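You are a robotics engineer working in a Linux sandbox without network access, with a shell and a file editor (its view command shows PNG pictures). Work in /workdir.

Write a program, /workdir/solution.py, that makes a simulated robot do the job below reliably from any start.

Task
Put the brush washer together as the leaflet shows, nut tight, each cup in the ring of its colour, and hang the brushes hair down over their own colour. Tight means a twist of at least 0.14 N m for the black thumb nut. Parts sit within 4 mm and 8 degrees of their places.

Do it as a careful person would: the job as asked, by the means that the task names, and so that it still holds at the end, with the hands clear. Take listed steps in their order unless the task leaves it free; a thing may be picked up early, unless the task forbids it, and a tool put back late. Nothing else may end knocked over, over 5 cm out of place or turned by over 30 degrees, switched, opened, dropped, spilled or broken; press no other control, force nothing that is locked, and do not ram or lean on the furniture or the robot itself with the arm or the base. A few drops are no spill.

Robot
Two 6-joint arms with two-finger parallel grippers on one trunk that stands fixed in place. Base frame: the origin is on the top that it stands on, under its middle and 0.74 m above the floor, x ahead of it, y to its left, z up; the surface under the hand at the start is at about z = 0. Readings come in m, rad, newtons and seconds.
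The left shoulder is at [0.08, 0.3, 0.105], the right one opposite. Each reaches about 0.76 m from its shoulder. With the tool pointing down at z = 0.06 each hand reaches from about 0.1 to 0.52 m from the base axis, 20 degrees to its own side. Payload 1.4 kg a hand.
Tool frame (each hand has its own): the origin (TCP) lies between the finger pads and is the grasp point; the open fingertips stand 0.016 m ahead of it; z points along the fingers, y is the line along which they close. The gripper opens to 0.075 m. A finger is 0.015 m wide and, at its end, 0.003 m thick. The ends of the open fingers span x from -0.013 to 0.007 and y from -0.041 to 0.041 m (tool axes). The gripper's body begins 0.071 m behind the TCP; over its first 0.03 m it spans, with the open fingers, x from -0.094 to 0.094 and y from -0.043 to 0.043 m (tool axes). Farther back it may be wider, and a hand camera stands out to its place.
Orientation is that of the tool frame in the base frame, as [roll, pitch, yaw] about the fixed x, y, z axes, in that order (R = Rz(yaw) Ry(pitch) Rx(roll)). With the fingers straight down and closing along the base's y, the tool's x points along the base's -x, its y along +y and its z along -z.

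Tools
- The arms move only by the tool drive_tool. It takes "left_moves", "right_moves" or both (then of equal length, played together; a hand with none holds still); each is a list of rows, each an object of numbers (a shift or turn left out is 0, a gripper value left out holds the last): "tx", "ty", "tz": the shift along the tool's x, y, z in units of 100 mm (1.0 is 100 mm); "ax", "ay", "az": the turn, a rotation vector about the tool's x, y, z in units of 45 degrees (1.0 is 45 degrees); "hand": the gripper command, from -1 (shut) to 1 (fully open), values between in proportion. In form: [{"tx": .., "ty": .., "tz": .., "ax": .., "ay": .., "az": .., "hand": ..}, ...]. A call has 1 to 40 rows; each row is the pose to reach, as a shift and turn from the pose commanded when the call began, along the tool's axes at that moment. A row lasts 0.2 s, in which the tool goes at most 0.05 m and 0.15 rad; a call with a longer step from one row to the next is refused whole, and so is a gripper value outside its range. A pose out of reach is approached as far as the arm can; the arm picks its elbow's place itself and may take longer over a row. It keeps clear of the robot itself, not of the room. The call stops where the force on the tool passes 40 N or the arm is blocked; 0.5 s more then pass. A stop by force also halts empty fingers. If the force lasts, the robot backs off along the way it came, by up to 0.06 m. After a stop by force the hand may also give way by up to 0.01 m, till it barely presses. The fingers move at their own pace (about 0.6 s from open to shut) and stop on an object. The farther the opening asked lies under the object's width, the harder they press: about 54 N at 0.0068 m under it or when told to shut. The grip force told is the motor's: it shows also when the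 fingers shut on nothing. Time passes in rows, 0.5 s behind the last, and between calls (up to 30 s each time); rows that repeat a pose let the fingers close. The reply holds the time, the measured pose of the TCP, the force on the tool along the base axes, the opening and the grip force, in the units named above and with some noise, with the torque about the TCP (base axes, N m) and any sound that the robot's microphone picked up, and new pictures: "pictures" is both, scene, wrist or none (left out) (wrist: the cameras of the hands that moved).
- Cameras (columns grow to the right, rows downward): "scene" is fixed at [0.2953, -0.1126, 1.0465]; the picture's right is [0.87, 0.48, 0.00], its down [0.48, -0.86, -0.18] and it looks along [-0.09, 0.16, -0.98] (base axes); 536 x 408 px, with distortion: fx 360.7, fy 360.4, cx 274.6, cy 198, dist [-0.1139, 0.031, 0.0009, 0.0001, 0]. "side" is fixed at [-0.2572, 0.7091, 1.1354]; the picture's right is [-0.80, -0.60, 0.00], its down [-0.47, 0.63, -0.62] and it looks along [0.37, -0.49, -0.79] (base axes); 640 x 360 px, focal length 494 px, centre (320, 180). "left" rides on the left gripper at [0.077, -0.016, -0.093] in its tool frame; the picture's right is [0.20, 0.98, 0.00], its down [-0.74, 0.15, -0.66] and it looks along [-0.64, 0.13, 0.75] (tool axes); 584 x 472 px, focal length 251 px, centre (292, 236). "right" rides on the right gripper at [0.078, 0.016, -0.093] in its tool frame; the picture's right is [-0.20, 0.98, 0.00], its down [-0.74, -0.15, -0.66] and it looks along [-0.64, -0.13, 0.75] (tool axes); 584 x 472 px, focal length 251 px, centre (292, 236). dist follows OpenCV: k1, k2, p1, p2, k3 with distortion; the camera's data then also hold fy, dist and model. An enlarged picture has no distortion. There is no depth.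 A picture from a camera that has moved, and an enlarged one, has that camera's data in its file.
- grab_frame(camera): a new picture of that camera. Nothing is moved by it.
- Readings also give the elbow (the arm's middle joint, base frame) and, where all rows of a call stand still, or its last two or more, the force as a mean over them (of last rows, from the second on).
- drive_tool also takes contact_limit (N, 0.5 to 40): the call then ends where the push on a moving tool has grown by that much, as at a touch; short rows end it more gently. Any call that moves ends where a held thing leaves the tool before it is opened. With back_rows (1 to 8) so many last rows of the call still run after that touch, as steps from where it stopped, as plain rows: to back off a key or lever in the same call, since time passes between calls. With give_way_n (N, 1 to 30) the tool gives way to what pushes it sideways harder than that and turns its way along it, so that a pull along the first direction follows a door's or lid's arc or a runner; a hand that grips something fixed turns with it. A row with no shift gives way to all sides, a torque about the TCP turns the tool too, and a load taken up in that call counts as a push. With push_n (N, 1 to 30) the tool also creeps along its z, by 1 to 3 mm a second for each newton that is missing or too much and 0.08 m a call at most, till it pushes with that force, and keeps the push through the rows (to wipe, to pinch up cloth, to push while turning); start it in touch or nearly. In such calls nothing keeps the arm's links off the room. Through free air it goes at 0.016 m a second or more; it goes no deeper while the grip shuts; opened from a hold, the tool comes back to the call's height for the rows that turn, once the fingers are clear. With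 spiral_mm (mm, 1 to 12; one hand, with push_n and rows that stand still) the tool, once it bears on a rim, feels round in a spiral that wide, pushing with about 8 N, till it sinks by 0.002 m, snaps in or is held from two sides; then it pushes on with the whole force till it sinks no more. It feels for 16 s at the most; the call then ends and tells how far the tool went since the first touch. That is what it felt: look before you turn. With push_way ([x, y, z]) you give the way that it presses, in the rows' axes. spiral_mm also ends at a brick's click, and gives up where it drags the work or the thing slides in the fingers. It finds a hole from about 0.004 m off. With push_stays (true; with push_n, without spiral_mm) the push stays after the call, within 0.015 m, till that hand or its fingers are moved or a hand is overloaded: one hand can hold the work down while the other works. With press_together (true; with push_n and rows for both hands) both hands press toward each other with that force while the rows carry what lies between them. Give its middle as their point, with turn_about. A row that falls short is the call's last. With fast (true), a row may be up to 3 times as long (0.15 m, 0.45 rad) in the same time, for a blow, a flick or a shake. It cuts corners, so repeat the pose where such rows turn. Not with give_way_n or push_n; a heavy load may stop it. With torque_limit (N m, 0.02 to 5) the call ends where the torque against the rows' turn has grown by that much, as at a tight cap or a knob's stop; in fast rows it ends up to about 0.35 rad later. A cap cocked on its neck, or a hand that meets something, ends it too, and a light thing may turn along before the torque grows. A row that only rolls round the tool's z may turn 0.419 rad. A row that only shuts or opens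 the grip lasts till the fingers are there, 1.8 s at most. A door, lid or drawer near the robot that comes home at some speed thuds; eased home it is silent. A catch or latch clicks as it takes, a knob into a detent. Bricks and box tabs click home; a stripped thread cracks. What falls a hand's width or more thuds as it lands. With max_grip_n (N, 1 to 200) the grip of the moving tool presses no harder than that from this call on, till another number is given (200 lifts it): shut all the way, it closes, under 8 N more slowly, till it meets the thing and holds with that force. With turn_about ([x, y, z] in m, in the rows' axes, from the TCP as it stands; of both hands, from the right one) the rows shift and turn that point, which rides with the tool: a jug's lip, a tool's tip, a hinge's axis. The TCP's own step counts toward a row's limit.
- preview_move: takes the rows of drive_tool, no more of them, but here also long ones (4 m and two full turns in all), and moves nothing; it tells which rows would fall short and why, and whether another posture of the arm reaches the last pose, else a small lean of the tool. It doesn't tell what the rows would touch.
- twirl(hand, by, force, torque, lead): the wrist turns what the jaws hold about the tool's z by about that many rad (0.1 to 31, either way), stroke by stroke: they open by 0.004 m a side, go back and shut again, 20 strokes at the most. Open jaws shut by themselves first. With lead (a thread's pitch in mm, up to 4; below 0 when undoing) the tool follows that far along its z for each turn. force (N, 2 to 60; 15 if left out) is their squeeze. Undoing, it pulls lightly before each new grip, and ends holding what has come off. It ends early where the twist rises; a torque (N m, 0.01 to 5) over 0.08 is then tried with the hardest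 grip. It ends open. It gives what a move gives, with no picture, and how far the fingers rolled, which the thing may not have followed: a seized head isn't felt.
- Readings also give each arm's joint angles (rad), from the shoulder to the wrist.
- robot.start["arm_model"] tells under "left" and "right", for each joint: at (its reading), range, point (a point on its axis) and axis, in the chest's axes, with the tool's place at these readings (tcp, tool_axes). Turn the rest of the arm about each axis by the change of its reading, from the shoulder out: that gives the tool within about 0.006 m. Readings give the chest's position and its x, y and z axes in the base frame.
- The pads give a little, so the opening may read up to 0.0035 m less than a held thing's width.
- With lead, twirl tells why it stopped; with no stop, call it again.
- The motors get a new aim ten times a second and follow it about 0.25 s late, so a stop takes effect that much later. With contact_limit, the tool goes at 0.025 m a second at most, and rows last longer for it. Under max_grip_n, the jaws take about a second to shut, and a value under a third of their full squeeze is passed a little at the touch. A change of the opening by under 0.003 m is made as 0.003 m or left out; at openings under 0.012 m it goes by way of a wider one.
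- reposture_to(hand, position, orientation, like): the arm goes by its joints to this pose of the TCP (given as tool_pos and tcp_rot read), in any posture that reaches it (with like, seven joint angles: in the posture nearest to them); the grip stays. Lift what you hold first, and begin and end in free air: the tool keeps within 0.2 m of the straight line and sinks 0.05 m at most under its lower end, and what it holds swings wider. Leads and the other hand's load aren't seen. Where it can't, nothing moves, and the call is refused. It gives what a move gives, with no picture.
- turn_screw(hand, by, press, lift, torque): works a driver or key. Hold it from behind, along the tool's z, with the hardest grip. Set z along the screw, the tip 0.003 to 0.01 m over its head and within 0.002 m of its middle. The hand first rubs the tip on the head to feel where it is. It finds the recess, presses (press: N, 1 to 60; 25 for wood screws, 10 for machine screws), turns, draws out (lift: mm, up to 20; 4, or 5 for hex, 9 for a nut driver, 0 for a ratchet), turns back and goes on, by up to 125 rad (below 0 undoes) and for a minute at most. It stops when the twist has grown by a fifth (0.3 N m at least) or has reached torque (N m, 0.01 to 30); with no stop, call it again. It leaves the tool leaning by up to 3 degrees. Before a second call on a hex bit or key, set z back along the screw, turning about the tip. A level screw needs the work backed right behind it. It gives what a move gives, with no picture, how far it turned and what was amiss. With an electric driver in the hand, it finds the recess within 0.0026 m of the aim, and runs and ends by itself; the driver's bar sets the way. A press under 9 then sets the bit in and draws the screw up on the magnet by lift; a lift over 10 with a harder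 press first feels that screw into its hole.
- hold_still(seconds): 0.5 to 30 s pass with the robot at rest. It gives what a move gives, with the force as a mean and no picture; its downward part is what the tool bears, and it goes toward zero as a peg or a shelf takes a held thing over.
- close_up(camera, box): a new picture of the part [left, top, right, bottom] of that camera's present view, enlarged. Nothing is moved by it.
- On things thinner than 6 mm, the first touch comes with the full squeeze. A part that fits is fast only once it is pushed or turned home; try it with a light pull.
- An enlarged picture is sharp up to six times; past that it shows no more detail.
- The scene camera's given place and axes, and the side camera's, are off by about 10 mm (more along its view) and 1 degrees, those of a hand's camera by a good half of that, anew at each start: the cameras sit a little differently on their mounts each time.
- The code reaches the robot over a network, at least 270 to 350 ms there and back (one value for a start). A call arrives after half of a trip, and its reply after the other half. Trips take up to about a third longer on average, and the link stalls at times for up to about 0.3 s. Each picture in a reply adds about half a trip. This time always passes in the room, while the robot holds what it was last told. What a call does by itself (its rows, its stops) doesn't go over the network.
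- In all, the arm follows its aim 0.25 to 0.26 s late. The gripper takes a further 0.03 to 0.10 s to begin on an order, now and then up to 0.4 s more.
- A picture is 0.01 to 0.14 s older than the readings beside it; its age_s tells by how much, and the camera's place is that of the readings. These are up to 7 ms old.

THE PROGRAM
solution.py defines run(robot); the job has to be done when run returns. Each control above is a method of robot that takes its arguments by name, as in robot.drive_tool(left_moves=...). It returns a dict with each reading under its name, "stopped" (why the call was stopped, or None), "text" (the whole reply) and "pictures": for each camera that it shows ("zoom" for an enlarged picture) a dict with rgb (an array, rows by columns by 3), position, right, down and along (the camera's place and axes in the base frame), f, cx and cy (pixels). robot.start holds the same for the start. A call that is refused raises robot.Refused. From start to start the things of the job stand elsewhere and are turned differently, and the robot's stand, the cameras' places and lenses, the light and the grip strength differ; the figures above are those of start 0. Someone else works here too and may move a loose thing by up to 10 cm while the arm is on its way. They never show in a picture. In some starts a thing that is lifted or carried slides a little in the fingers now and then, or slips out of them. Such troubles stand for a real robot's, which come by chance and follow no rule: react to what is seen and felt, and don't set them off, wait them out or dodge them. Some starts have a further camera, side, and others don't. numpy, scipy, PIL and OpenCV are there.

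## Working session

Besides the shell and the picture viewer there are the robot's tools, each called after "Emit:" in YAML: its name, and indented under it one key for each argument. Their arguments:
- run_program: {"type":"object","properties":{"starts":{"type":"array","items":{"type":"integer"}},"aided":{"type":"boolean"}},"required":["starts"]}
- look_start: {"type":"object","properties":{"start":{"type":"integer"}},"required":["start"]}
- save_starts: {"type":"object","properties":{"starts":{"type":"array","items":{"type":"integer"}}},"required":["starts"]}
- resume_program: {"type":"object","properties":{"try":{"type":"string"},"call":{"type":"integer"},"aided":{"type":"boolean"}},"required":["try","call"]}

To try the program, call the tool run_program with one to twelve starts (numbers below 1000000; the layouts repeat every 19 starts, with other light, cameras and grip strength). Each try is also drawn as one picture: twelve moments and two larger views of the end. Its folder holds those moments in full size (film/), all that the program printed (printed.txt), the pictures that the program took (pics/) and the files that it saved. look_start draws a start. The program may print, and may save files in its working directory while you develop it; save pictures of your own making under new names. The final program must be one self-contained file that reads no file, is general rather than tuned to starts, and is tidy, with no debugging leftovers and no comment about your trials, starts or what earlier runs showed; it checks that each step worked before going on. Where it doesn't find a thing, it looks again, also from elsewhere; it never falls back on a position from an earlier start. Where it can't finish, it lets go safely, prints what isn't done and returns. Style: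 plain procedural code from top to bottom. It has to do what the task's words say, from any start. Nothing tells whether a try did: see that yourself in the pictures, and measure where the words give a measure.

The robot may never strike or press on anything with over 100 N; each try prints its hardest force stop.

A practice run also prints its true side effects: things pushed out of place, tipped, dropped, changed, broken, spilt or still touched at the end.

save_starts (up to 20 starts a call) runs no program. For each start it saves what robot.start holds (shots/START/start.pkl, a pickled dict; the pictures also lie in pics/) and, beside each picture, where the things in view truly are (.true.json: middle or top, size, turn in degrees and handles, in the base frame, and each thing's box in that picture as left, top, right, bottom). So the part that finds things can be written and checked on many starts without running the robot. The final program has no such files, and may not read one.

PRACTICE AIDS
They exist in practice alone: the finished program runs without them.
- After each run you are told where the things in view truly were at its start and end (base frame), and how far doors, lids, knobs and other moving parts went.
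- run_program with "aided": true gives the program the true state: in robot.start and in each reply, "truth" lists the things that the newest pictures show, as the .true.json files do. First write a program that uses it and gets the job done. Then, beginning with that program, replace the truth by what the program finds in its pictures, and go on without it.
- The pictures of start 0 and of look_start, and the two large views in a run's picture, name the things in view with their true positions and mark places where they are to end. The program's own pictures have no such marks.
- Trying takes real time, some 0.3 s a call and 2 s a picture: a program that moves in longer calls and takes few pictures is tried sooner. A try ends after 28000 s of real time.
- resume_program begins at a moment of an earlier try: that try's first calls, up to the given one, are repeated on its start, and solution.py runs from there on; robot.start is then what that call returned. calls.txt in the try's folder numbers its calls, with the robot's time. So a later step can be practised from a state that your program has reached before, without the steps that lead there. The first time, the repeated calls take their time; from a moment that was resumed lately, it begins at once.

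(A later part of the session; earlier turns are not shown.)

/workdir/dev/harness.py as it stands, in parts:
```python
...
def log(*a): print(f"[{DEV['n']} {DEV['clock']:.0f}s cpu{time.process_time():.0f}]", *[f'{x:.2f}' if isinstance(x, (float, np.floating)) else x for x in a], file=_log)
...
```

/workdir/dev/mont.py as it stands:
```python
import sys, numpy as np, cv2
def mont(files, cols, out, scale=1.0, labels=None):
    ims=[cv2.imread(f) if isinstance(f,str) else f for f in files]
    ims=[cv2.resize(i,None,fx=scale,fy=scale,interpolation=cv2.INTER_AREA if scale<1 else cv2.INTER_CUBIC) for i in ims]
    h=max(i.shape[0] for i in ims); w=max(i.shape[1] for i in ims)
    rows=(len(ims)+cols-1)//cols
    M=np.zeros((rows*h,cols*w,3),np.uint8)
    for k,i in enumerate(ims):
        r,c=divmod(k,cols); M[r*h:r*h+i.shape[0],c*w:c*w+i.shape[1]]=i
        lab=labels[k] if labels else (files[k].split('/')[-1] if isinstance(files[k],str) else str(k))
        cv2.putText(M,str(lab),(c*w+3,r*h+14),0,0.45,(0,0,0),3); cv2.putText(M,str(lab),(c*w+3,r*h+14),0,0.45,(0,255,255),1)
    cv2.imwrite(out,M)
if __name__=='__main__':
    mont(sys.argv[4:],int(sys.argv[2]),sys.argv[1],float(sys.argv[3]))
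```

Emit:
run_program:
  starts: [8,9,12,13,14,15,16,17,18,22,23,24]
  aided: true

```text
start 8: the program ran to its end; ended at 1337 s after 561 calls; force stops 0; side effects: none; picture: runs/027_start8/film.png
truly, at the start (base frame, m): brush washer base middle [0.325, 0.05, 0.018], turned -90.0 degrees; blue rinsing cup middle [0.096, 0.042, 0.023], turned -110.0 degrees; rinsing grid middle [0.176, -0.123, 0.027], turned -83.0 degrees; blue ringed brush middle [0.265, 0.267, 0.022], turned -99.0 degrees; blue ringed brush middle [0.28, 0.359, 0.022], turned -99.0 degrees; red rinsing cup middle [0.419, -0.163, 0.023], turned 177.0 degrees; rinsing grid middle [0.463, -0.066, 0.027], turned -154.0 degrees; red ringed brush middle [0.255, 0.206, 0.022], turned -99.0 degrees; red ringed brush middle [0.275, 0.328, 0.022], turned -99.0 degrees; yellow rinsing cup middle [0.326, -0.217, 0.023], turned 58.0 degrees; rinsing grid middle [0.461, -0.25, 0.027], turned 85.0 degrees; yellow ringed brush middle [0.26, 0.236, 0.022], turned -99.0 degrees; yellow ringed brush middle [0.27, 0.298, 0.022], turned -99.0 degrees; hexagonal post middle [0.49, 0.136, 0.008], turned 107.0 degrees; three-armed hanger middle [0.579, 0.31, 0.01], turned -97.0 degrees; black thumb nut middle [0.184, -0.011, 0.008], turned 109.0 degrees
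truly, at the end (base frame, m): brush washer base middle [0.325, 0.05, 0.018], turned -90.0 degrees; blue rinsing cup middle [0.377, 0.05, 0.035], turned 101.0 degrees; rinsing grid middle [0.299, 0.094, 0.043], turned -67.0 degrees; blue ringed brush middle [0.377, 0.066, 0.129], turned 2.0 degrees; blue ringed brush middle [0.378, 0.036, 0.129], turned -28.0 degrees; red rinsing cup middle [0.299, 0.094, 0.035], turned -153.0 degrees; rinsing grid middle [0.378, 0.05, 0.043], turned -123.0 degrees; red ringed brush middle [0.311, 0.102, 0.129], turned -2.0 degrees; red ringed brush middle [0.285, 0.086, 0.129], turned 92.0 degrees; yellow rinsing cup middle [0.299, 0.006, 0.035], turned 118.0 degrees; rinsing grid middle [0.298, 0.006, 0.043], turned 145.0 degrees; yellow ringed brush middle [0.313, -0.003, 0.129], turned 119.0 degrees; yellow ringed brush middle [0.288, 0.011, 0.129], turned 96.0 degrees; hexagonal post middle [0.325, 0.05, 0.075], turned 30.0 degrees; three-armed hanger middle [0.33, 0.05, 0.116], turned -88.0 degrees; black thumb nut middle [0.325, 0.05, 0.134], turned 5.0 degrees
Trying to fit in the second blue brush: the pose is out of reach.
All done.

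start 9: the program ran to its end; ended at 260 s after 130 calls; force stops 0; side effects: none; picture: runs/027_start9/film.png
truly, at the start (base frame, m): brush washer base middle [0.299, 0.055, 0.018], turned -94.0 degrees; blue rinsing cup middle [0.167, -0.201, 0.023], turned 113.0 degrees; rinsing grid middle [0.281, -0.157, 0.027], turned 64.0 degrees; blue ringed brush middle [0.353, 0.251, 0.022], turned -89.0 degrees; blue ringed brush middle [0.352, 0.344, 0.022], turned -89.0 degrees; red rinsing cup middle [0.388, -0.176, 0.023], turned -9.0 degrees; rinsing grid middle [0.106, -0.027, 0.027], turned 97.0 degrees; red ringed brush middle [0.354, 0.189, 0.022], turned -89.0 degrees; red ringed brush middle [0.352, 0.313, 0.022], turned -89.0 degrees; yellow rinsing cup middle [0.461, -0.283, 0.023], turned -68.0 degrees; rinsing grid middle [0.364, -0.093, 0.027], turned -3.0 degrees; yellow ringed brush middle [0.354, 0.22, 0.022], turned -89.0 degrees; yellow ringed brush middle [0.353, 0.282, 0.022], turned -89.0 degrees; hexagonal post middle [0.455, 0.038, 0.008], turned 96.0 degrees; three-armed hanger middle [0.581, 0.315, 0.01], turned 77.0 degrees; black thumb nut middle [0.453, -0.096, 0.008], turned -153.0 degrees
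truly, at the end (base frame, m): brush washer base middle [0.299, 0.055, 0.018], turned -94.0 degrees; blue rinsing cup middle [0.202, -0.101, 0.027], turned -106.0 degrees; rinsing grid middle [0.281, -0.157, 0.027], turned 64.0 degrees; blue ringed brush middle [0.353, 0.251, 0.022], turned -89.0 degrees; blue ringed brush middle [0.352, 0.344, 0.022], turned -89.0 degrees; red rinsing cup middle [0.388, -0.176, 0.023], turned -9.0 degrees; rinsing grid middle [0.106, -0.027, 0.027], turned 97.0 degrees; red ringed brush middle [0.354, 0.189, 0.022], turned -89.0 degrees; red ringed brush middle [0.352, 0.313, 0.022], turned -89.0 degrees; yellow rinsing cup middle [0.461, -0.283, 0.023], turned -68.0 degrees; rinsing grid middle [0.364, -0.093, 0.027], turned -3.0 degrees; yellow ringed brush middle [0.354, 0.22, 0.022], turned -89.0 degrees; yellow ringed brush middle [0.353, 0.282, 0.022], turned -89.0 degrees; hexagonal post middle [0.455, 0.038, 0.008], turned 96.0 degrees; three-armed hanger middle [0.581, 0.315, 0.01], turned 77.0 degrees; black thumb nut middle [0.453, -0.096, 0.008], turned -153.0 degrees
Trying to fit in the blue cup: the blue cup has slipped out of the fingers.
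Trying to fit in the blue cup: the fingers met something on their way down to the blue cup.
Trying to fit in the blue cup: the fingers met something on their way down to the blue cup.
Trying to fit in the blue cup: the fingers met something on their way down to the blue cup.
Trying to fit in the blue cup: the fingers met something on their way down to the blue cup.
Trying to fit in the blue cup: the fingers met something on their way down to the blue cup.
Trying to fit in the blue cup: the fingers met something on their way down to the blue cup.
Trying to fit in the blue cup: the fingers met something on their way down to the blue cup.
Trying to fit in the blue cup: the fingers met something on their way down to the blue cup.
Trying to fit in the blue cup: the fingers met something on their way down to the blue cup.
Trying to fit in the blue cup: the fingers met something on their way down to the blue cup.
Trying to fit in the blue cup: the fingers met something on their way down to the blue cup.
Not done: fit in the blue cup, fit in the red cup, fit in the yellow cup, fit in the grid for the blue cup, fit in the grid for the red cup, fit in the grid for the yellow cup, fit in the post, fit in the hanger, fit in the nut, tighten the nut, fit in the first blue brush, fit in the second blue brush, fit in the first red brush, fit in the second red brush, fit in the first yellow brush, fit in the second yellow brush

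start 12: the program ran to its end; ended at 1410 s after 611 calls; force stops 0; side effects: none; picture: runs/027_start12/film.png
truly, at the start (base frame, m): brush washer base middle [0.325, 0.1, 0.018], turned -90.0 degrees; blue rinsing cup middle [0.376, -0.043, 0.023], turned -3.0 degrees; rinsing grid middle [0.289, -0.156, 0.027], turned -90.0 degrees; blue ringed brush middle [0.305, 0.286, 0.022], turned -95.0 degrees; blue ringed brush middle [0.313, 0.378, 0.022], turned -95.0 degrees; red rinsing cup middle [0.398, -0.124, 0.023], turned -163.0 degrees; rinsing grid middle [0.152, 0.055, 0.027], turned 79.0 degrees; red ringed brush middle [0.3, 0.224, 0.022], turned -95.0 degrees; red ringed brush middle [0.311, 0.348, 0.022], turned -95.0 degrees; yellow rinsing cup middle [0.092, -0.1, 0.023], turned -148.0 degrees; rinsing grid middle [0.489, -0.151, 0.027], turned -161.0 degrees; yellow ringed brush middle [0.303, 0.255, 0.022], turned -95.0 degrees; yellow ringed brush middle [0.308, 0.317, 0.022], turned -95.0 degrees; hexagonal post middle [0.489, 0.044, 0.008], turned 80.0 degrees; three-armed hanger middle [0.495, 0.359, 0.01], turned -86.0 degrees; black thumb nut middle [0.163, -0.022, 0.008], turned 125.0 degrees
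truly, at the end (base frame, m): brush washer base middle [0.325, 0.1, 0.018], turned -90.0 degrees; blue rinsing cup middle [0.377, 0.101, 0.035], turned -48.0 degrees; rinsing grid middle [0.298, 0.056, 0.043], turned -60.0 degrees; blue ringed brush middle [0.377, 0.085, 0.129], turned -2.0 degrees; blue ringed brush middle [0.376, 0.115, 0.129], turned -5.0 degrees; red rinsing cup middle [0.299, 0.144, 0.035], turned 168.0 degrees; rinsing grid middle [0.376, 0.1, 0.043], turned 139.0 degrees; red ringed brush middle [0.311, 0.153, 0.129], turned 13.0 degrees; red ringed brush middle [0.286, 0.138, 0.129], turned 102.0 degrees; yellow rinsing cup middle [0.299, 0.055, 0.035], turned -120.0 degrees; rinsing grid middle [0.3, 0.145, 0.043], turned -130.0 degrees; yellow ringed brush middle [0.311, 0.047, 0.129], turned 102.0 degrees; yellow ringed brush middle [0.286, 0.063, 0.129], turned 98.0 degrees; hexagonal post middle [0.325, 0.1, 0.075], turned 30.0 degrees; three-armed hanger middle [0.329, 0.1, 0.116], turned -90.0 degrees; black thumb nut middle [0.325, 0.1, 0.134], turned 110.0 degrees
Trying to fit in the yellow cup: the yellow cup is not where it was.
All done.

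start 13: the program ran to its end; ended at 1417 s after 638 calls; force stops 0; side effects: none; picture: runs/027_start13/film.png
truly, at the start (base frame, m): brush washer base middle [0.283, 0.056, 0.018], turned -86.0 degrees; blue rinsing cup middle [0.099, 0.026, 0.023], turned -92.0 degrees; rinsing grid middle [0.067, -0.106, 0.027], turned -157.0 degrees; blue ringed brush middle [0.229, 0.269, 0.022], turned -79.0 degrees; blue ringed brush middle [0.211, 0.361, 0.022], turned -79.0 degrees; red rinsing cup middle [0.403, -0.107, 0.023], turned 17.0 degrees; rinsing grid middle [0.222, -0.16, 0.027], turned 41.0 degrees; red ringed brush middle [0.241, 0.209, 0.022], turned -79.0 degrees; red ringed brush middle [0.217, 0.33, 0.022], turned -79.0 degrees; yellow rinsing cup middle [0.341, -0.237, 0.023], turned -180.0 degrees; rinsing grid middle [0.403, -0.328, 0.027], turned -102.0 degrees; yellow ringed brush middle [0.235, 0.239, 0.022], turned -79.0 degrees; yellow ringed brush middle [0.223, 0.3, 0.022], turned -79.0 degrees; hexagonal post middle [0.415, 0.023, 0.008], turned 86.0 degrees; three-armed hanger middle [0.44, 0.291, 0.01], turned 172.0 degrees; black thumb nut middle [0.202, -0.074, 0.008], turned 98.0 degrees
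truly, at the end (base frame, m): brush washer base middle [0.283, 0.056, 0.018], turned -86.0 degrees; blue rinsing cup middle [0.335, 0.06, 0.035], turned 153.0 degrees; rinsing grid middle [0.26, 0.01, 0.043], turned -138.0 degrees; blue ringed brush middle [0.339, 0.041, 0.127], turned -4.0 degrees; blue ringed brush middle [0.339, 0.071, 0.127], turned -33.0 degrees; red rinsing cup middle [0.255, 0.099, 0.035], turned -158.0 degrees; rinsing grid middle [0.254, 0.098, 0.043], turned 138.0 degrees; red ringed brush middle [0.274, 0.108, 0.129], turned -30.0 degrees; red ringed brush middle [0.218, 0.328, 0.022], turned -79.0 degrees; yellow rinsing cup middle [0.26, 0.01, 0.035], turned -116.0 degrees; rinsing grid middle [0.336, 0.06, 0.043], turned 22.0 degrees; yellow ringed brush middle [0.235, 0.237, 0.022], turned -79.0 degrees; yellow ringed brush middle [0.223, 0.298, 0.022], turned -79.0 degrees; hexagonal post middle [0.285, 0.056, 0.075], turned -26.0 degrees; three-armed hanger middle [0.284, 0.06, 0.116], turned 30.0 degrees; black thumb nut middle [0.287, 0.056, 0.134], turned 28.0 degrees
Trying to fit in the nut: the right arm was stopped on its way: the arm fell short.
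Trying to fit in the first red brush: the first red brush is not in its seat.
Trying to fit in the first red brush: no hand can take the first red brush.
Trying to fit in the first red brush: no hand can take the first red brush.
Trying to fit in the first red brush: no hand can take the first red brush.
Trying to fit in the first red brush: no hand can take the first red brush.
Trying to fit in the first red brush: the pose is out of reach.
Trying to fit in the first red brush: the first red brush is not where it was.
Trying to fit in the first red brush: the first red brush is not where it was.
Trying to fit in the first red brush: no hand can take the first red brush.
Trying to fit in the first red brush: the first red brush is not where it was.
Trying to fit in the first red brush: the right arm was stopped on its way: the arm fell short.
Trying to fit in the first red brush: no hand can take the first red brush.
Not done: fit in the first red brush, fit in the second red brush, fit in the first yellow brush, fit in the second yellow brush

start 14: the program ran to its end; ended at 1361 s after 577 calls; force stops 0; side effects: none; picture: runs/027_start14/film.png
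truly, at the start (base frame, m): brush washer base middle [0.322, 0.105, 0.018], turned -86.0 degrees; blue rinsing cup middle [0.346, -0.076, 0.023], turned 77.0 degrees; rinsing grid middle [0.249, -0.171, 0.027], turned 22.0 degrees; blue ringed brush middle [0.269, 0.31, 0.022], turned -90.0 degrees; blue ringed brush middle [0.27, 0.403, 0.022], turned -90.0 degrees; red rinsing cup middle [0.47, -0.128, 0.023], turned -83.0 degrees; rinsing grid middle [0.458, -0.266, 0.027], turned -91.0 degrees; red ringed brush middle [0.269, 0.248, 0.022], turned -90.0 degrees; red ringed brush middle [0.27, 0.372, 0.022], turned -90.0 degrees; yellow rinsing cup middle [0.138, 0.023, 0.023], turned -124.0 degrees; rinsing grid middle [0.399, -0.155, 0.027], turned 86.0 degrees; yellow ringed brush middle [0.269, 0.279, 0.022], turned -90.0 degrees; yellow ringed brush middle [0.27, 0.341, 0.022], turned -90.0 degrees; hexagonal post middle [0.486, 0.068, 0.008], turned 100.0 degrees; three-armed hanger middle [0.527, 0.355, 0.01], turned 130.0 degrees; black thumb nut middle [0.242, -0.08, 0.008], turned 77.0 degrees
truly, at the end (base frame, m): brush washer base middle [0.322, 0.105, 0.018], turned -86.0 degrees; blue rinsing cup middle [0.373, 0.108, 0.035], turned -9.0 degrees; rinsing grid middle [0.294, 0.148, 0.043], turned 25.0 degrees; blue ringed brush middle [0.372, 0.126, 0.129], turned 10.0 degrees; blue ringed brush middle [0.376, 0.097, 0.129], turned 10.0 degrees; red rinsing cup middle [0.293, 0.149, 0.035], turned -50.0 degrees; rinsing grid middle [0.372, 0.11, 0.043], turned -12.0 degrees; red ringed brush middle [0.279, 0.138, 0.129], turned 97.0 degrees; red ringed brush middle [0.303, 0.156, 0.129], turned 7.0 degrees; yellow rinsing cup middle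 [0.299, 0.058, 0.035], turned -64.0 degrees; rinsing grid middle [0.299, 0.059, 0.043], turned 119.0 degrees; yellow ringed brush middle [0.315, 0.052, 0.129], turned 127.0 degrees; yellow ringed brush middle [0.288, 0.063, 0.129], turned 103.0 degrees; hexagonal post middle [0.322, 0.105, 0.075], turned 34.0 degrees; three-armed hanger middle [0.32, 0.101, 0.116], turned 157.0 degrees; black thumb nut middle [0.322, 0.105, 0.134], turned -2.0 degrees
All done.

start 15: the program ran to its end; ended at 1384 s after 570 calls; force stops 0; side effects: none; picture: runs/027_start15/film.png
truly, at the start (base frame, m): brush washer base middle [0.32, 0.102, 0.018], turned -90.0 degrees; blue rinsing cup middle [0.472, -0.133, 0.023], turned 0.0 degrees; rinsing grid middle [0.193, -0.166, 0.027], turned 179.0 degrees; blue ringed brush middle [0.384, 0.3, 0.022], turned -96.0 degrees; blue ringed brush middle [0.394, 0.392, 0.022], turned -96.0 degrees; red rinsing cup middle [0.139, 0.105, 0.023], turned 65.0 degrees; rinsing grid middle [0.454, -0.224, 0.027], turned 57.0 degrees; red ringed brush middle [0.378, 0.238, 0.022], turned -96.0 degrees; red ringed brush middle [0.39, 0.361, 0.022], turned -96.0 degrees; yellow rinsing cup middle [0.211, -0.045, 0.023], turned 71.0 degrees; rinsing grid middle [0.341, -0.077, 0.027], turned -171.0 degrees; yellow ringed brush middle [0.381, 0.269, 0.022], turned -96.0 degrees; yellow ringed brush middle [0.387, 0.33, 0.022], turned -96.0 degrees; hexagonal post middle [0.485, 0.051, 0.008], turned 79.0 degrees; three-armed hanger middle [0.577, 0.361, 0.01], turned -78.0 degrees; black thumb nut middle [0.442, -0.062, 0.008], turned 35.0 degrees
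truly, at the end (base frame, m): brush washer base middle [0.32, 0.102, 0.018], turned -90.0 degrees; blue rinsing cup middle [0.372, 0.101, 0.035], turned -15.0 degrees; rinsing grid middle [0.295, 0.057, 0.043], turned 149.0 degrees; blue ringed brush middle [0.371, 0.087, 0.129], turned 95.0 degrees; blue ringed brush middle [0.371, 0.117, 0.129], turned -1.0 degrees; red rinsing cup middle [0.294, 0.148, 0.035], turned 5.0 degrees; rinsing grid middle [0.374, 0.102, 0.043], turned 56.0 degrees; red ringed brush middle [0.306, 0.155, 0.129], turned 8.0 degrees; red ringed brush middle [0.281, 0.139, 0.129], turned 110.0 degrees; yellow rinsing cup middle [0.293, 0.057, 0.035], turned -139.0 degrees; rinsing grid middle [0.294, 0.147, 0.043], turned 174.0 degrees; yellow ringed brush middle [0.28, 0.064, 0.129], turned 98.0 degrees; yellow ringed brush middle [0.306, 0.05, 0.129], turned 112.0 degrees; hexagonal post middle [0.319, 0.102, 0.075], turned 30.0 degrees; three-armed hanger middle [0.324, 0.102, 0.116], turned -90.0 degrees; black thumb nut middle [0.319, 0.102, 0.134], turned 39.0 degrees
All done.

start 16: the program ran to its end; ended at 1345 s after 572 calls; force stops 0; side effects: none; picture: runs/027_start16/film.png
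truly, at the start (base frame, m): brush washer base middle [0.341, 0.089, 0.018], turned -93.0 degrees; blue rinsing cup middle [0.157, -0.049, 0.023], turned 3.0 degrees; rinsing grid middle [0.264, -0.058, 0.027], turned 61.0 degrees; blue ringed brush middle [0.233, 0.307, 0.022], turned -78.0 degrees; blue ringed brush middle [0.214, 0.398, 0.022], turned -78.0 degrees; red rinsing cup middle [0.376, -0.061, 0.023], turned -162.0 degrees; rinsing grid middle [0.249, -0.166, 0.027], turned 133.0 degrees; red ringed brush middle [0.245, 0.247, 0.022], turned -78.0 degrees; red ringed brush middle [0.22, 0.368, 0.022], turned -78.0 degrees; yellow rinsing cup middle [0.156, 0.068, 0.023], turned 104.0 degrees; rinsing grid middle [0.493, 0.031, 0.027], turned -151.0 degrees; yellow ringed brush middle [0.239, 0.277, 0.022], turned -78.0 degrees; yellow ringed brush middle [0.226, 0.338, 0.022], turned -78.0 degrees; hexagonal post middle [0.49, 0.142, 0.008], turned 78.0 degrees; three-armed hanger middle [0.458, 0.383, 0.01], turned -16.0 degrees; black thumb nut middle [0.466, -0.068, 0.008], turned 19.0 degrees
truly, at the end (base frame, m): brush washer base middle [0.341, 0.089, 0.018], turned -93.0 degrees; blue rinsing cup middle [0.394, 0.086, 0.035], turned 45.0 degrees; rinsing grid middle [0.317, 0.135, 0.043], turned 104.0 degrees; blue ringed brush middle [0.395, 0.099, 0.129], turned 27.0 degrees; blue ringed brush middle [0.391, 0.068, 0.129], turned -36.0 degrees; red rinsing cup middle [0.317, 0.136, 0.035], turned -179.0 degrees; rinsing grid middle [0.393, 0.087, 0.043], turned 85.0 degrees; red ringed brush middle [0.306, 0.13, 0.129], turned 114.0 degrees; red ringed brush middle [0.334, 0.143, 0.129], turned -37.0 degrees; yellow rinsing cup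 middle [0.312, 0.045, 0.035], turned 161.0 degrees; rinsing grid middle [0.312, 0.046, 0.043], turned -108.0 degrees; yellow ringed brush middle [0.299, 0.056, 0.129], turned 113.0 degrees; yellow ringed brush middle [0.322, 0.038, 0.129], turned 133.0 degrees; hexagonal post middle [0.341, 0.089, 0.075], turned 26.0 degrees; three-armed hanger middle [0.339, 0.093, 0.116], turned 24.0 degrees; black thumb nut middle [0.341, 0.089, 0.134], turned 17.0 degrees
All done.

start 17: the program ran to its end; ended at 1405 s after 586 calls; force stops 0; side effects: none; picture: runs/027_start17/film.png
truly, at the start (base frame, m): brush washer base middle [0.341, 0.095, 0.018], turned -85.0 degrees; blue rinsing cup middle [0.388, -0.063, 0.023], turned -76.0 degrees; rinsing grid middle [0.163, -0.177, 0.027], turned 151.0 degrees; blue ringed brush middle [0.293, 0.304, 0.022], turned -91.0 degrees; blue ringed brush middle [0.294, 0.397, 0.022], turned -91.0 degrees; red rinsing cup middle [0.479, -0.061, 0.023], turned -65.0 degrees; rinsing grid middle [0.233, -0.087, 0.027], turned -31.0 degrees; red ringed brush middle [0.292, 0.242, 0.022], turned -91.0 degrees; red ringed brush middle [0.293, 0.366, 0.022], turned -91.0 degrees; yellow rinsing cup middle [0.15, 0.002, 0.023], turned 61.0 degrees; rinsing grid middle [0.326, -0.147, 0.027], turned -165.0 degrees; yellow ringed brush middle [0.292, 0.273, 0.022], turned -91.0 degrees; yellow ringed brush middle [0.293, 0.335, 0.022], turned -91.0 degrees; hexagonal post middle [0.471, 0.16, 0.008], turned 86.0 degrees; three-armed hanger middle [0.525, 0.36, 0.01], turned -33.0 degrees; black thumb nut middle [0.486, -0.184, 0.008], turned -162.0 degrees
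truly, at the end (base frame, m): brush washer base middle [0.277, 0.114, 0.018], turned -86.0 degrees; blue rinsing cup middle [0.33, 0.117, 0.035], turned 3.0 degrees; rinsing grid middle [0.253, 0.067, 0.043], turned -160.0 degrees; blue ringed brush middle [0.328, 0.132, 0.129], turned 4.0 degrees; blue ringed brush middle [0.33, 0.103, 0.129], turned 5.0 degrees; red rinsing cup middle [0.248, 0.156, 0.035], turned 14.0 degrees; rinsing grid middle [0.248, 0.157, 0.043], turned -42.0 degrees; red ringed brush middle [0.261, 0.165, 0.129], turned 3.0 degrees; red ringed brush middle [0.235, 0.149, 0.129], turned 95.0 degrees; yellow rinsing cup middle [0.254, 0.067, 0.035], turned 79.0 degrees; rinsing grid middle [0.329, 0.116, 0.043], turned -162.0 degrees; yellow ringed brush middle [0.268, 0.06, 0.129], turned 95.0 degrees; yellow ringed brush middle [0.241, 0.074, 0.129], turned 95.0 degrees; hexagonal post middle [0.277, 0.114, 0.075], turned 34.0 degrees; three-armed hanger middle [0.282, 0.114, 0.116], turned -86.0 degrees; black thumb nut middle [0.277, 0.114, 0.134], turned -7.0 degrees
All done.

start 18: the program ran to its end; ended at 1470 s after 662 calls; force stops 0; side effects: none; picture: runs/027_start18/film.png
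truly, at the start (base frame, m): brush washer base middle [0.337, 0.199, 0.018], turned -88.0 degrees; blue rinsing cup middle [0.364, 0.013, 0.023], turned -172.0 degrees; rinsing grid middle [0.128, 0.044, 0.027], turned -117.0 degrees; blue ringed brush middle [0.205, 0.413, 0.022], turned -94.0 degrees; blue ringed brush middle [0.211, 0.505, 0.022], turned -94.0 degrees; red rinsing cup middle [0.485, 0.108, 0.023], turned 153.0 degrees; rinsing grid middle [0.26, -0.073, 0.027], turned -92.0 degrees; red ringed brush middle [0.2, 0.351, 0.022], turned -94.0 degrees; red ringed brush middle [0.209, 0.475, 0.022], turned -94.0 degrees; yellow rinsing cup middle [0.215, 0.042, 0.023], turned 8.0 degrees; rinsing grid middle [0.467, -0.023, 0.027], turned 163.0 degrees; yellow ringed brush middle [0.203, 0.382, 0.022], turned -94.0 degrees; yellow ringed brush middle [0.207, 0.444, 0.022], turned -94.0 degrees; hexagonal post middle [0.486, 0.23, 0.008], turned 70.0 degrees; three-armed hanger middle [0.446, 0.392, 0.01], turned 76.0 degrees; black thumb nut middle [0.191, 0.216, 0.008], turned 114.0 degrees
truly, at the end (base frame, m): brush washer base middle [0.337, 0.199, 0.018], turned -88.0 degrees; blue rinsing cup middle [0.389, 0.2, 0.035], turned 137.0 degrees; rinsing grid middle [0.313, 0.153, 0.043], turned 123.0 degrees; blue ringed brush middle [0.39, 0.186, 0.129], turned 121.0 degrees; blue ringed brush middle [0.388, 0.216, 0.129], turned 33.0 degrees; red rinsing cup middle [0.31, 0.243, 0.035], turned 94.0 degrees; rinsing grid middle [0.31, 0.243, 0.043], turned -46.0 degrees; red ringed brush middle [0.322, 0.251, 0.129], turned 3.0 degrees; red ringed brush middle [0.297, 0.235, 0.129], turned 108.0 degrees; yellow rinsing cup middle [0.313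, 0.153, 0.035], turned 68.0 degrees; rinsing grid middle [0.389, 0.2, 0.043], turned 119.0 degrees; yellow ringed brush middle [0.326, 0.146, 0.129], turned 92.0 degrees; yellow ringed brush middle [0.3, 0.16, 0.129], turned 115.0 degrees; hexagonal post middle [0.337, 0.199, 0.075], turned 32.0 degrees; three-armed hanger middle [0.335, 0.203, 0.116], turned 32.0 degrees; black thumb nut middle [0.337, 0.199, 0.134], turned 26.0 degrees
Trying to fit in the blue cup: the blue cup has slipped out of the fingers.
Trying to fit in the second blue brush: the fingers met something on their way down to the second blue brush.
Trying to fit in the second red brush: the second red brush is not where it was.
All done.

start 22: the program ran to its end; ended at 1325 s after 571 calls; force stops 0; side effects: none; picture: runs/027_start22/film.png
truly, at the start (base frame, m): brush washer base middle [0.325, 0.2, 0.018], turned -90.0 degrees; blue rinsing cup middle [0.335, 0.007, 0.023], turned -45.0 degrees; rinsing grid middle [0.196, -0.101, 0.027], turned 55.0 degrees; blue ringed brush middle [0.292, 0.417, 0.022], turned -104.0 degrees; blue ringed brush middle [0.314, 0.507, 0.022], turned -104.0 degrees; red rinsing cup middle [0.082, 0.076, 0.023], turned -160.0 degrees; rinsing grid middle [0.34, -0.088, 0.027], turned -90.0 degrees; red ringed brush middle [0.277, 0.357, 0.022], turned -104.0 degrees; red ringed brush middle [0.307, 0.477, 0.022], turned -104.0 degrees; yellow rinsing cup middle [0.171, 0.151, 0.023], turned -113.0 degrees; rinsing grid middle [0.429, 0.031, 0.027], turned 51.0 degrees; yellow ringed brush middle [0.285, 0.387, 0.022], turned -104.0 degrees; yellow ringed brush middle [0.3, 0.447, 0.022], turned -104.0 degrees; hexagonal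 post middle [0.453, 0.267, 0.008], turned 87.0 degrees; three-armed hanger middle [0.535, 0.46, 0.01], turned 9.0 degrees; black thumb nut middle [0.447, -0.098, 0.008], turned -37.0 degrees
truly, at the end (base frame, m): brush washer base middle [0.325, 0.2, 0.018], turned -90.0 degrees; blue rinsing cup middle [0.377, 0.199, 0.035], turned -1.0 degrees; rinsing grid middle [0.297, 0.244, 0.043], turned 99.0 degrees; blue ringed brush middle [0.377, 0.216, 0.129], turned 13.0 degrees; blue ringed brush middle [0.377, 0.186, 0.129], turned 3.0 degrees; red rinsing cup middle [0.298, 0.245, 0.035], turned 145.0 degrees; rinsing grid middle [0.298, 0.156, 0.043], turned 16.0 degrees; red ringed brush middle [0.311, 0.252, 0.129], turned 32.0 degrees; red ringed brush middle [0.286, 0.237, 0.129], turned 32.0 degrees; yellow rinsing cup middle [0.299, 0.155, 0.035], turned -52.0 degrees; rinsing grid middle [0.376, 0.199, 0.043], turned -38.0 degrees; yellow ringed brush middle [0.313, 0.148, 0.129], turned 111.0 degrees; yellow ringed brush middle [0.287, 0.162, 0.129], turned 108.0 degrees; hexagonal post middle [0.325, 0.2, 0.075], turned 31.0 degrees; three-armed hanger middle [0.323, 0.204, 0.116], turned 31.0 degrees; black thumb nut middle [0.325, 0.2, 0.134], turned -71.0 degrees
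Trying to fit in the grid for the red cup: the grid for the red cup does not go into its seat.
All done.

start 23: the program ran to its end; ended at 374 s after 190 calls; force stops 0; side effects: bw cup red is still touched; picture: runs/027_start23/film.png
truly, at the start (base frame, m): brush washer base middle [0.281, 0.055, 0.018], turned -95.0 degrees; blue rinsing cup middle [0.113, 0.013, 0.023], turned 81.0 degrees; rinsing grid middle [0.436, -0.271, 0.027], turned -43.0 degrees; blue ringed brush middle [0.232, 0.265, 0.022], turned -79.0 degrees; blue ringed brush middle [0.213, 0.356, 0.022], turned -79.0 degrees; red rinsing cup middle [0.369, -0.177, 0.023], turned -93.0 degrees; rinsing grid middle [0.281, -0.134, 0.027], turned 133.0 degrees; red ringed brush middle [0.244, 0.204, 0.022], turned -79.0 degrees; red ringed brush middle [0.22, 0.326, 0.022], turned -79.0 degrees; yellow rinsing cup middle [0.074, -0.085, 0.023], turned 157.0 degrees; rinsing grid middle [0.141, -0.232, 0.027], turned -61.0 degrees; yellow ringed brush middle [0.238, 0.234, 0.022], turned -79.0 degrees; yellow ringed brush middle [0.226, 0.295, 0.022], turned -79.0 degrees; hexagonal post middle [0.423, 0.063, 0.008], turned 102.0 degrees; three-armed hanger middle [0.442, 0.334, 0.01], turned -67.0 degrees; black thumb nut middle [0.455, -0.132, 0.008], turned 108.0 degrees
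truly, at the end (base frame, m): brush washer base middle [0.281, 0.055, 0.018], turned -95.0 degrees; blue rinsing cup middle [0.332, 0.051, 0.035], turned -89.0 degrees; rinsing grid middle [0.436, -0.271, 0.027], turned -43.0 degrees; blue ringed brush middle [0.232, 0.265, 0.022], turned -79.0 degrees; blue ringed brush middle [0.214, 0.357, 0.022], turned -79.0 degrees; red rinsing cup middle [0.258, 0.104, 0.04], turned -46.0 degrees; rinsing grid middle [0.281, -0.134, 0.027], turned 133.0 degrees; red ringed brush middle [0.244, 0.205, 0.022], turned -80.0 degrees; red ringed brush middle [0.22, 0.326, 0.022], turned -79.0 degrees; yellow rinsing cup middle [0.074, -0.085, 0.023], turned 157.0 degrees; rinsing grid middle [0.141, -0.232, 0.027], turned -61.0 degrees; yellow ringed brush middle [0.238, 0.235, 0.022], turned -79.0 degrees; yellow ringed brush middle [0.226, 0.296, 0.022], turned -79.0 degrees; hexagonal post middle [0.423, 0.063, 0.008], turned 102.0 degrees; three-armed hanger middle [0.442, 0.334, 0.01], turned -67.0 degrees; black thumb nut middle [0.455, -0.132, 0.008], turned 108.0 degrees
Trying to fit in the red cup: the red cup does not go into its seat.
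Trying to fit in the red cup: the red cup does not go into its seat.
Trying to fit in the red cup: there is no free way to the pose.
Trying to fit in the red cup: there is no free way to the pose.
Trying to fit in the red cup: there is no free way to the pose.
Trying to fit in the red cup: there is no free way to the pose.
Trying to fit in the red cup: there is no free way to the pose.
Trying to fit in the red cup: there is no free way to the pose.
Trying to fit in the red cup: there is no free way to the pose.
Trying to fit in the red cup: there is no free way to the pose.
Trying to fit in the red cup: there is no free way to the pose.
Trying to fit in the red cup: there is no free way to the pose.
Trying to put down what is held: there is no free way to the pose.
Trying to put down what is held: there is no free way to the pose.
Trying to put down what is held: there is no free way to the pose.
END too many troubles

start 24: the program ran to its end; ended at 1417 s after 583 calls; force stops 0; side effects: none; picture: runs/027_start24/film.png
truly, at the start (base frame, m): brush washer base middle [0.279, 0.049, 0.018], turned -96.0 degrees; blue rinsing cup middle [0.197, -0.138, 0.023], turned -21.0 degrees; rinsing grid middle [0.133, 0.013, 0.027], turned -16.0 degrees; blue ringed brush middle [0.22, 0.253, 0.022], turned -96.0 degrees; blue ringed brush middle [0.229, 0.346, 0.022], turned -96.0 degrees; red rinsing cup middle [0.373, -0.11, 0.023], turned 16.0 degrees; rinsing grid middle [0.289, -0.116, 0.027], turned 122.0 degrees; red ringed brush middle [0.214, 0.191, 0.022], turned -96.0 degrees; red ringed brush middle [0.226, 0.315, 0.022], turned -96.0 degrees; yellow rinsing cup middle [0.126, 0.11, 0.023], turned 113.0 degrees; rinsing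 grid middle [0.423, -0.205, 0.027], turned 41.0 degrees; yellow ringed brush middle [0.217, 0.222, 0.022], turned -96.0 degrees; yellow ringed brush middle [0.223, 0.284, 0.022], turned -96.0 degrees; hexagonal post middle [0.43, 0.1, 0.008], turned 101.0 degrees; three-armed hanger middle [0.471, 0.343, 0.01], turned 63.0 degrees; black thumb nut middle [0.515, 0.214, 0.008], turned -105.0 degrees
truly, at the end (base frame, m): brush washer base middle [0.279, 0.049, 0.018], turned -96.0 degrees; blue rinsing cup middle [0.33, 0.044, 0.035], turned -147.0 degrees; rinsing grid middle [0.246, 0.007, 0.043], turned 129.0 degrees; blue ringed brush middle [0.328, 0.028, 0.129], turned 169.0 degrees; blue ringed brush middle [0.332, 0.057, 0.129], turned -35.0 degrees; red rinsing cup middle [0.258, 0.097, 0.035], turned -170.0 degrees; rinsing grid middle [0.257, 0.098, 0.043], turned 131.0 degrees; red ringed brush middle [0.272, 0.103, 0.129], turned -8.0 degrees; red ringed brush middle [0.245, 0.092, 0.129], turned 51.0 degrees; yellow rinsing cup middle [0.247, 0.007, 0.035], turned 168.0 degrees; rinsing grid middle [0.332, 0.044, 0.043], turned 78.0 degrees; yellow ringed brush middle [0.235, 0.018, 0.129], turned 119.0 degrees; yellow ringed brush middle [0.258, -0.001, 0.129], turned 138.0 degrees; hexagonal post middle [0.279, 0.049, 0.075], turned 84.0 degrees; three-armed hanger middle [0.277, 0.054, 0.116], turned 22.0 degrees; black thumb nut middle [0.278, 0.049, 0.134], turned -155.0 degrees
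Trying to fit in the post: the post has slipped out of the fingers.
Trying to fit in the first yellow brush: the fingers met something on their way down to the first yellow brush.
All done.
```

```bash
cd /workdir; cat > dev/lg.sh <<'EOF'
#!/bin/bash
# lg.sh RUN FROM TO [width]
awk -v a=$2 -v b=$3 '{n=substr($1,2)+0; if(n>=a&&n<=b) print}' /workdir/runs/$1/log.txt | grep -v "route \|watcher \|watched " | sed -E 's/^\[([0-9]+) ([0-9]+)s cpu[0-9]+\]/\1/; s/for the //; s/ +/ /g; s/\[ /[/g' | cut -c1-${4:-130}
EOF
chmod +x dev/lg.sh; dev/lg.sh 027_start9 46 72; echo; dev/lg.sh 027_start23 70 135 | head -34; R=runs/027_start9; python3 dev/mont.py /tmp/m.jpg 4 0.55 $(ls $R/v00[5-7]*seen*.jpg | head -4) $(ls runs/027_start23/v0{07,08,09,1}*held[01]*red*.jpg | head -8)
```

```text
46 align [0.9 3.8 -0. 0. -0. 1.6]
46 MARK fit in the blue cup
48 seen blue cup 0.89 moved [-0.9 -1. -0.7] [-0.2 0.1 -0. ] err[-10.4 -0.4 -1.2] tilt0
53 gripped blue cup right 53.40 [1.9 -1. 1.4 0.2 0.5 0.3] tilt/lean [0.2 0.1]
55 held blue cup 1 0.95 [-1.1 0.1 0.8 0. 0.9 -0. ] rel[-6. 2.2 -0.5] tilt1 mytilt 0.05
55 MARK holding blue cup
57 stop right stopped in row 23 (right hand): the held thing left the tool; the commanded pose is now the measured one F [0.3 -1.2
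59 SLIP blue cup [268.4 -121.8 97.3]
59 TROUBLE blue cup the blue cup has slipped out of the fingers
59 MARK fit in the blue cup
62 seen base 1.00 moved [0. 0. 0.] [0. -0. -0.] err[-4.8 -1.8 -0. ] tilt0
63 seen blue cup 0.80 moved [0. 0. 0.] [0. 0. 0.] err[-7.8 0.6 0.1] tilt90
65 seen blue cup 0.93 moved [-0.6 -2. 1.1] [-0.7 0.1 -0. ] err[-8.4 -1.4 0.8] tilt90
67 stop right None F [0.3 -0.2 1.6] lag [-3.6 66.9 70.6 -124.1 -8.5 3.5] ["right hand out of reach, approached as far as the arm c
68 TROUBLE blue cup the fingers met something on their way down to the blue cup
68 MARK fit in the blue cup
71 seen blue cup 0.93 moved [0.9 -0.5 -0. ] [0.1 0.1 0. ] err[-7.4 -1.9 0.9] tilt90

72 seen red cup 0.82 moved [-5.6 -5.2 -4.8] [-0. -0. 0.] err[-6.8 -8.9 -5.3] tilt0
75 gripped red cup right 53.50 [1.4 0.7 1.4 -0.1 0.3 -0.2] tilt/lean [12. 0.]
77 held red cup 1 0.76 [-4.5 0.3 7.3 0. -0. 0. ] rel[-7.5 -5.8 -5.5] tilt0 mytilt 0.44
77 MARK holding red cup
80 seen base 0.79 moved [-4.6 -3.3 -3.1] [0.6 -0.2 0.3] err[-4. -4.6 -2.4] tilt0
81 held red cup 2 0.88 [-0.8 0.3 1. 0.5 1.1 -0. ] rel[-0.2 -1.1 0.9] tilt1 mytilt 0.70
81 over red cup [2.3 5.6 -10.1 0.2 0.7 0.3]
87 seen base 0.87 moved [0.1 -1.4 0.3] [0.4 -0. -0.1] err[-3.9 -6.1 -2.1] tilt0
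90 held red cup 3 0.74 [0.4 0.1 0.2 -0.1 -5.1 -0. ] rel[0.1 -0.6 1. ] tilt7 mytilt 5.33
90 over red cup [3.9 -0.5 7.4 1.3 -5.2 -0.1]
92 seen base 0.82 moved [0.7 -0.6 0.3] [0.2 -0.1 -0.2] err[-3.3 -6.8 -1.8] tilt0
94 held red cup 3 0.83 [0.1 -0. -0. 0.2 -0.4 -0. ] rel[0.2 -0.5 0.4] tilt2 mytilt 0.68
94 over red cup [1.6 -0.3 8.9 0.7 -0. -0.1]
96 seen base 0.82 moved [-0.2 -0. -0.6] [0.2 -0. -0.1] err[-3.5 -6.9 -2.5] tilt0
98 held red cup 3 0.84 [0.1 -0. -0.1 0.1 -0.3 -0. ] rel[0.1 -0.7 0.2] tilt2 mytilt 0.24
98 over red cup [2.7 -1.2 7.2 0.2 -0.1 0. ]
99 blocked red cup -3.00 [-0.9 3.4 6.8] [-1.2 -2.1 2.3]
101 blocked red cup -3.00 [0.1 1.4 6.4] [-0.2 -0.6 4.3]
103 blocked red cup -3.00 [-2.1 2.3 6.5] [2.2 0.5 4.9]
105 blocked red cup -3.00 [0.1 0.8 6.4] [0.8 1.5 5.8]
107 blocked red cup -3.00 [-1.3 2. 6.3] [-0.4 -0.9 2.8]
109 blocked red cup -3.00 [-2.2 2.1 6.2] [0.4 -0.4 3.6]
111 blocked red cup -3.00 [0.4 1. 6.1] [-1.1 -0.2 3.7]
113 blocked red cup -3.00 [-2.6 2.5 6.2] [0.1 -0.5 5.5]
115 blocked red cup -3.00 [-0.3 1. 5.9] [1.5 1.2 3.9]
117 blocked red cup -3.00 [-0.7 2.8 7.3] [-0.3 -1.2 3.8]
119 blocked red cup -3.00 [-1.8 2.8 7.6] [0.2 -0.1 5.2]
121 blocked red cup -3.00 [0.1 1.9 7.3] [1.1 0.6 5.5]
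123 blocked red cup -3.00 [-1.4 2.7 8.8] [1. 0.4 5.5]
125 blocked red cup -3.00 [-2.3 2.1 9. ] [1.3 0.1 5.7]
127 blocked red cup -3.00 [0.4 0.9 9.2] [-0.3 0. 3.8]
128 TROUBLE red cup the red cup does not go into its seat
128 MARK fit in the red cup
129 MARK holding red cup
```

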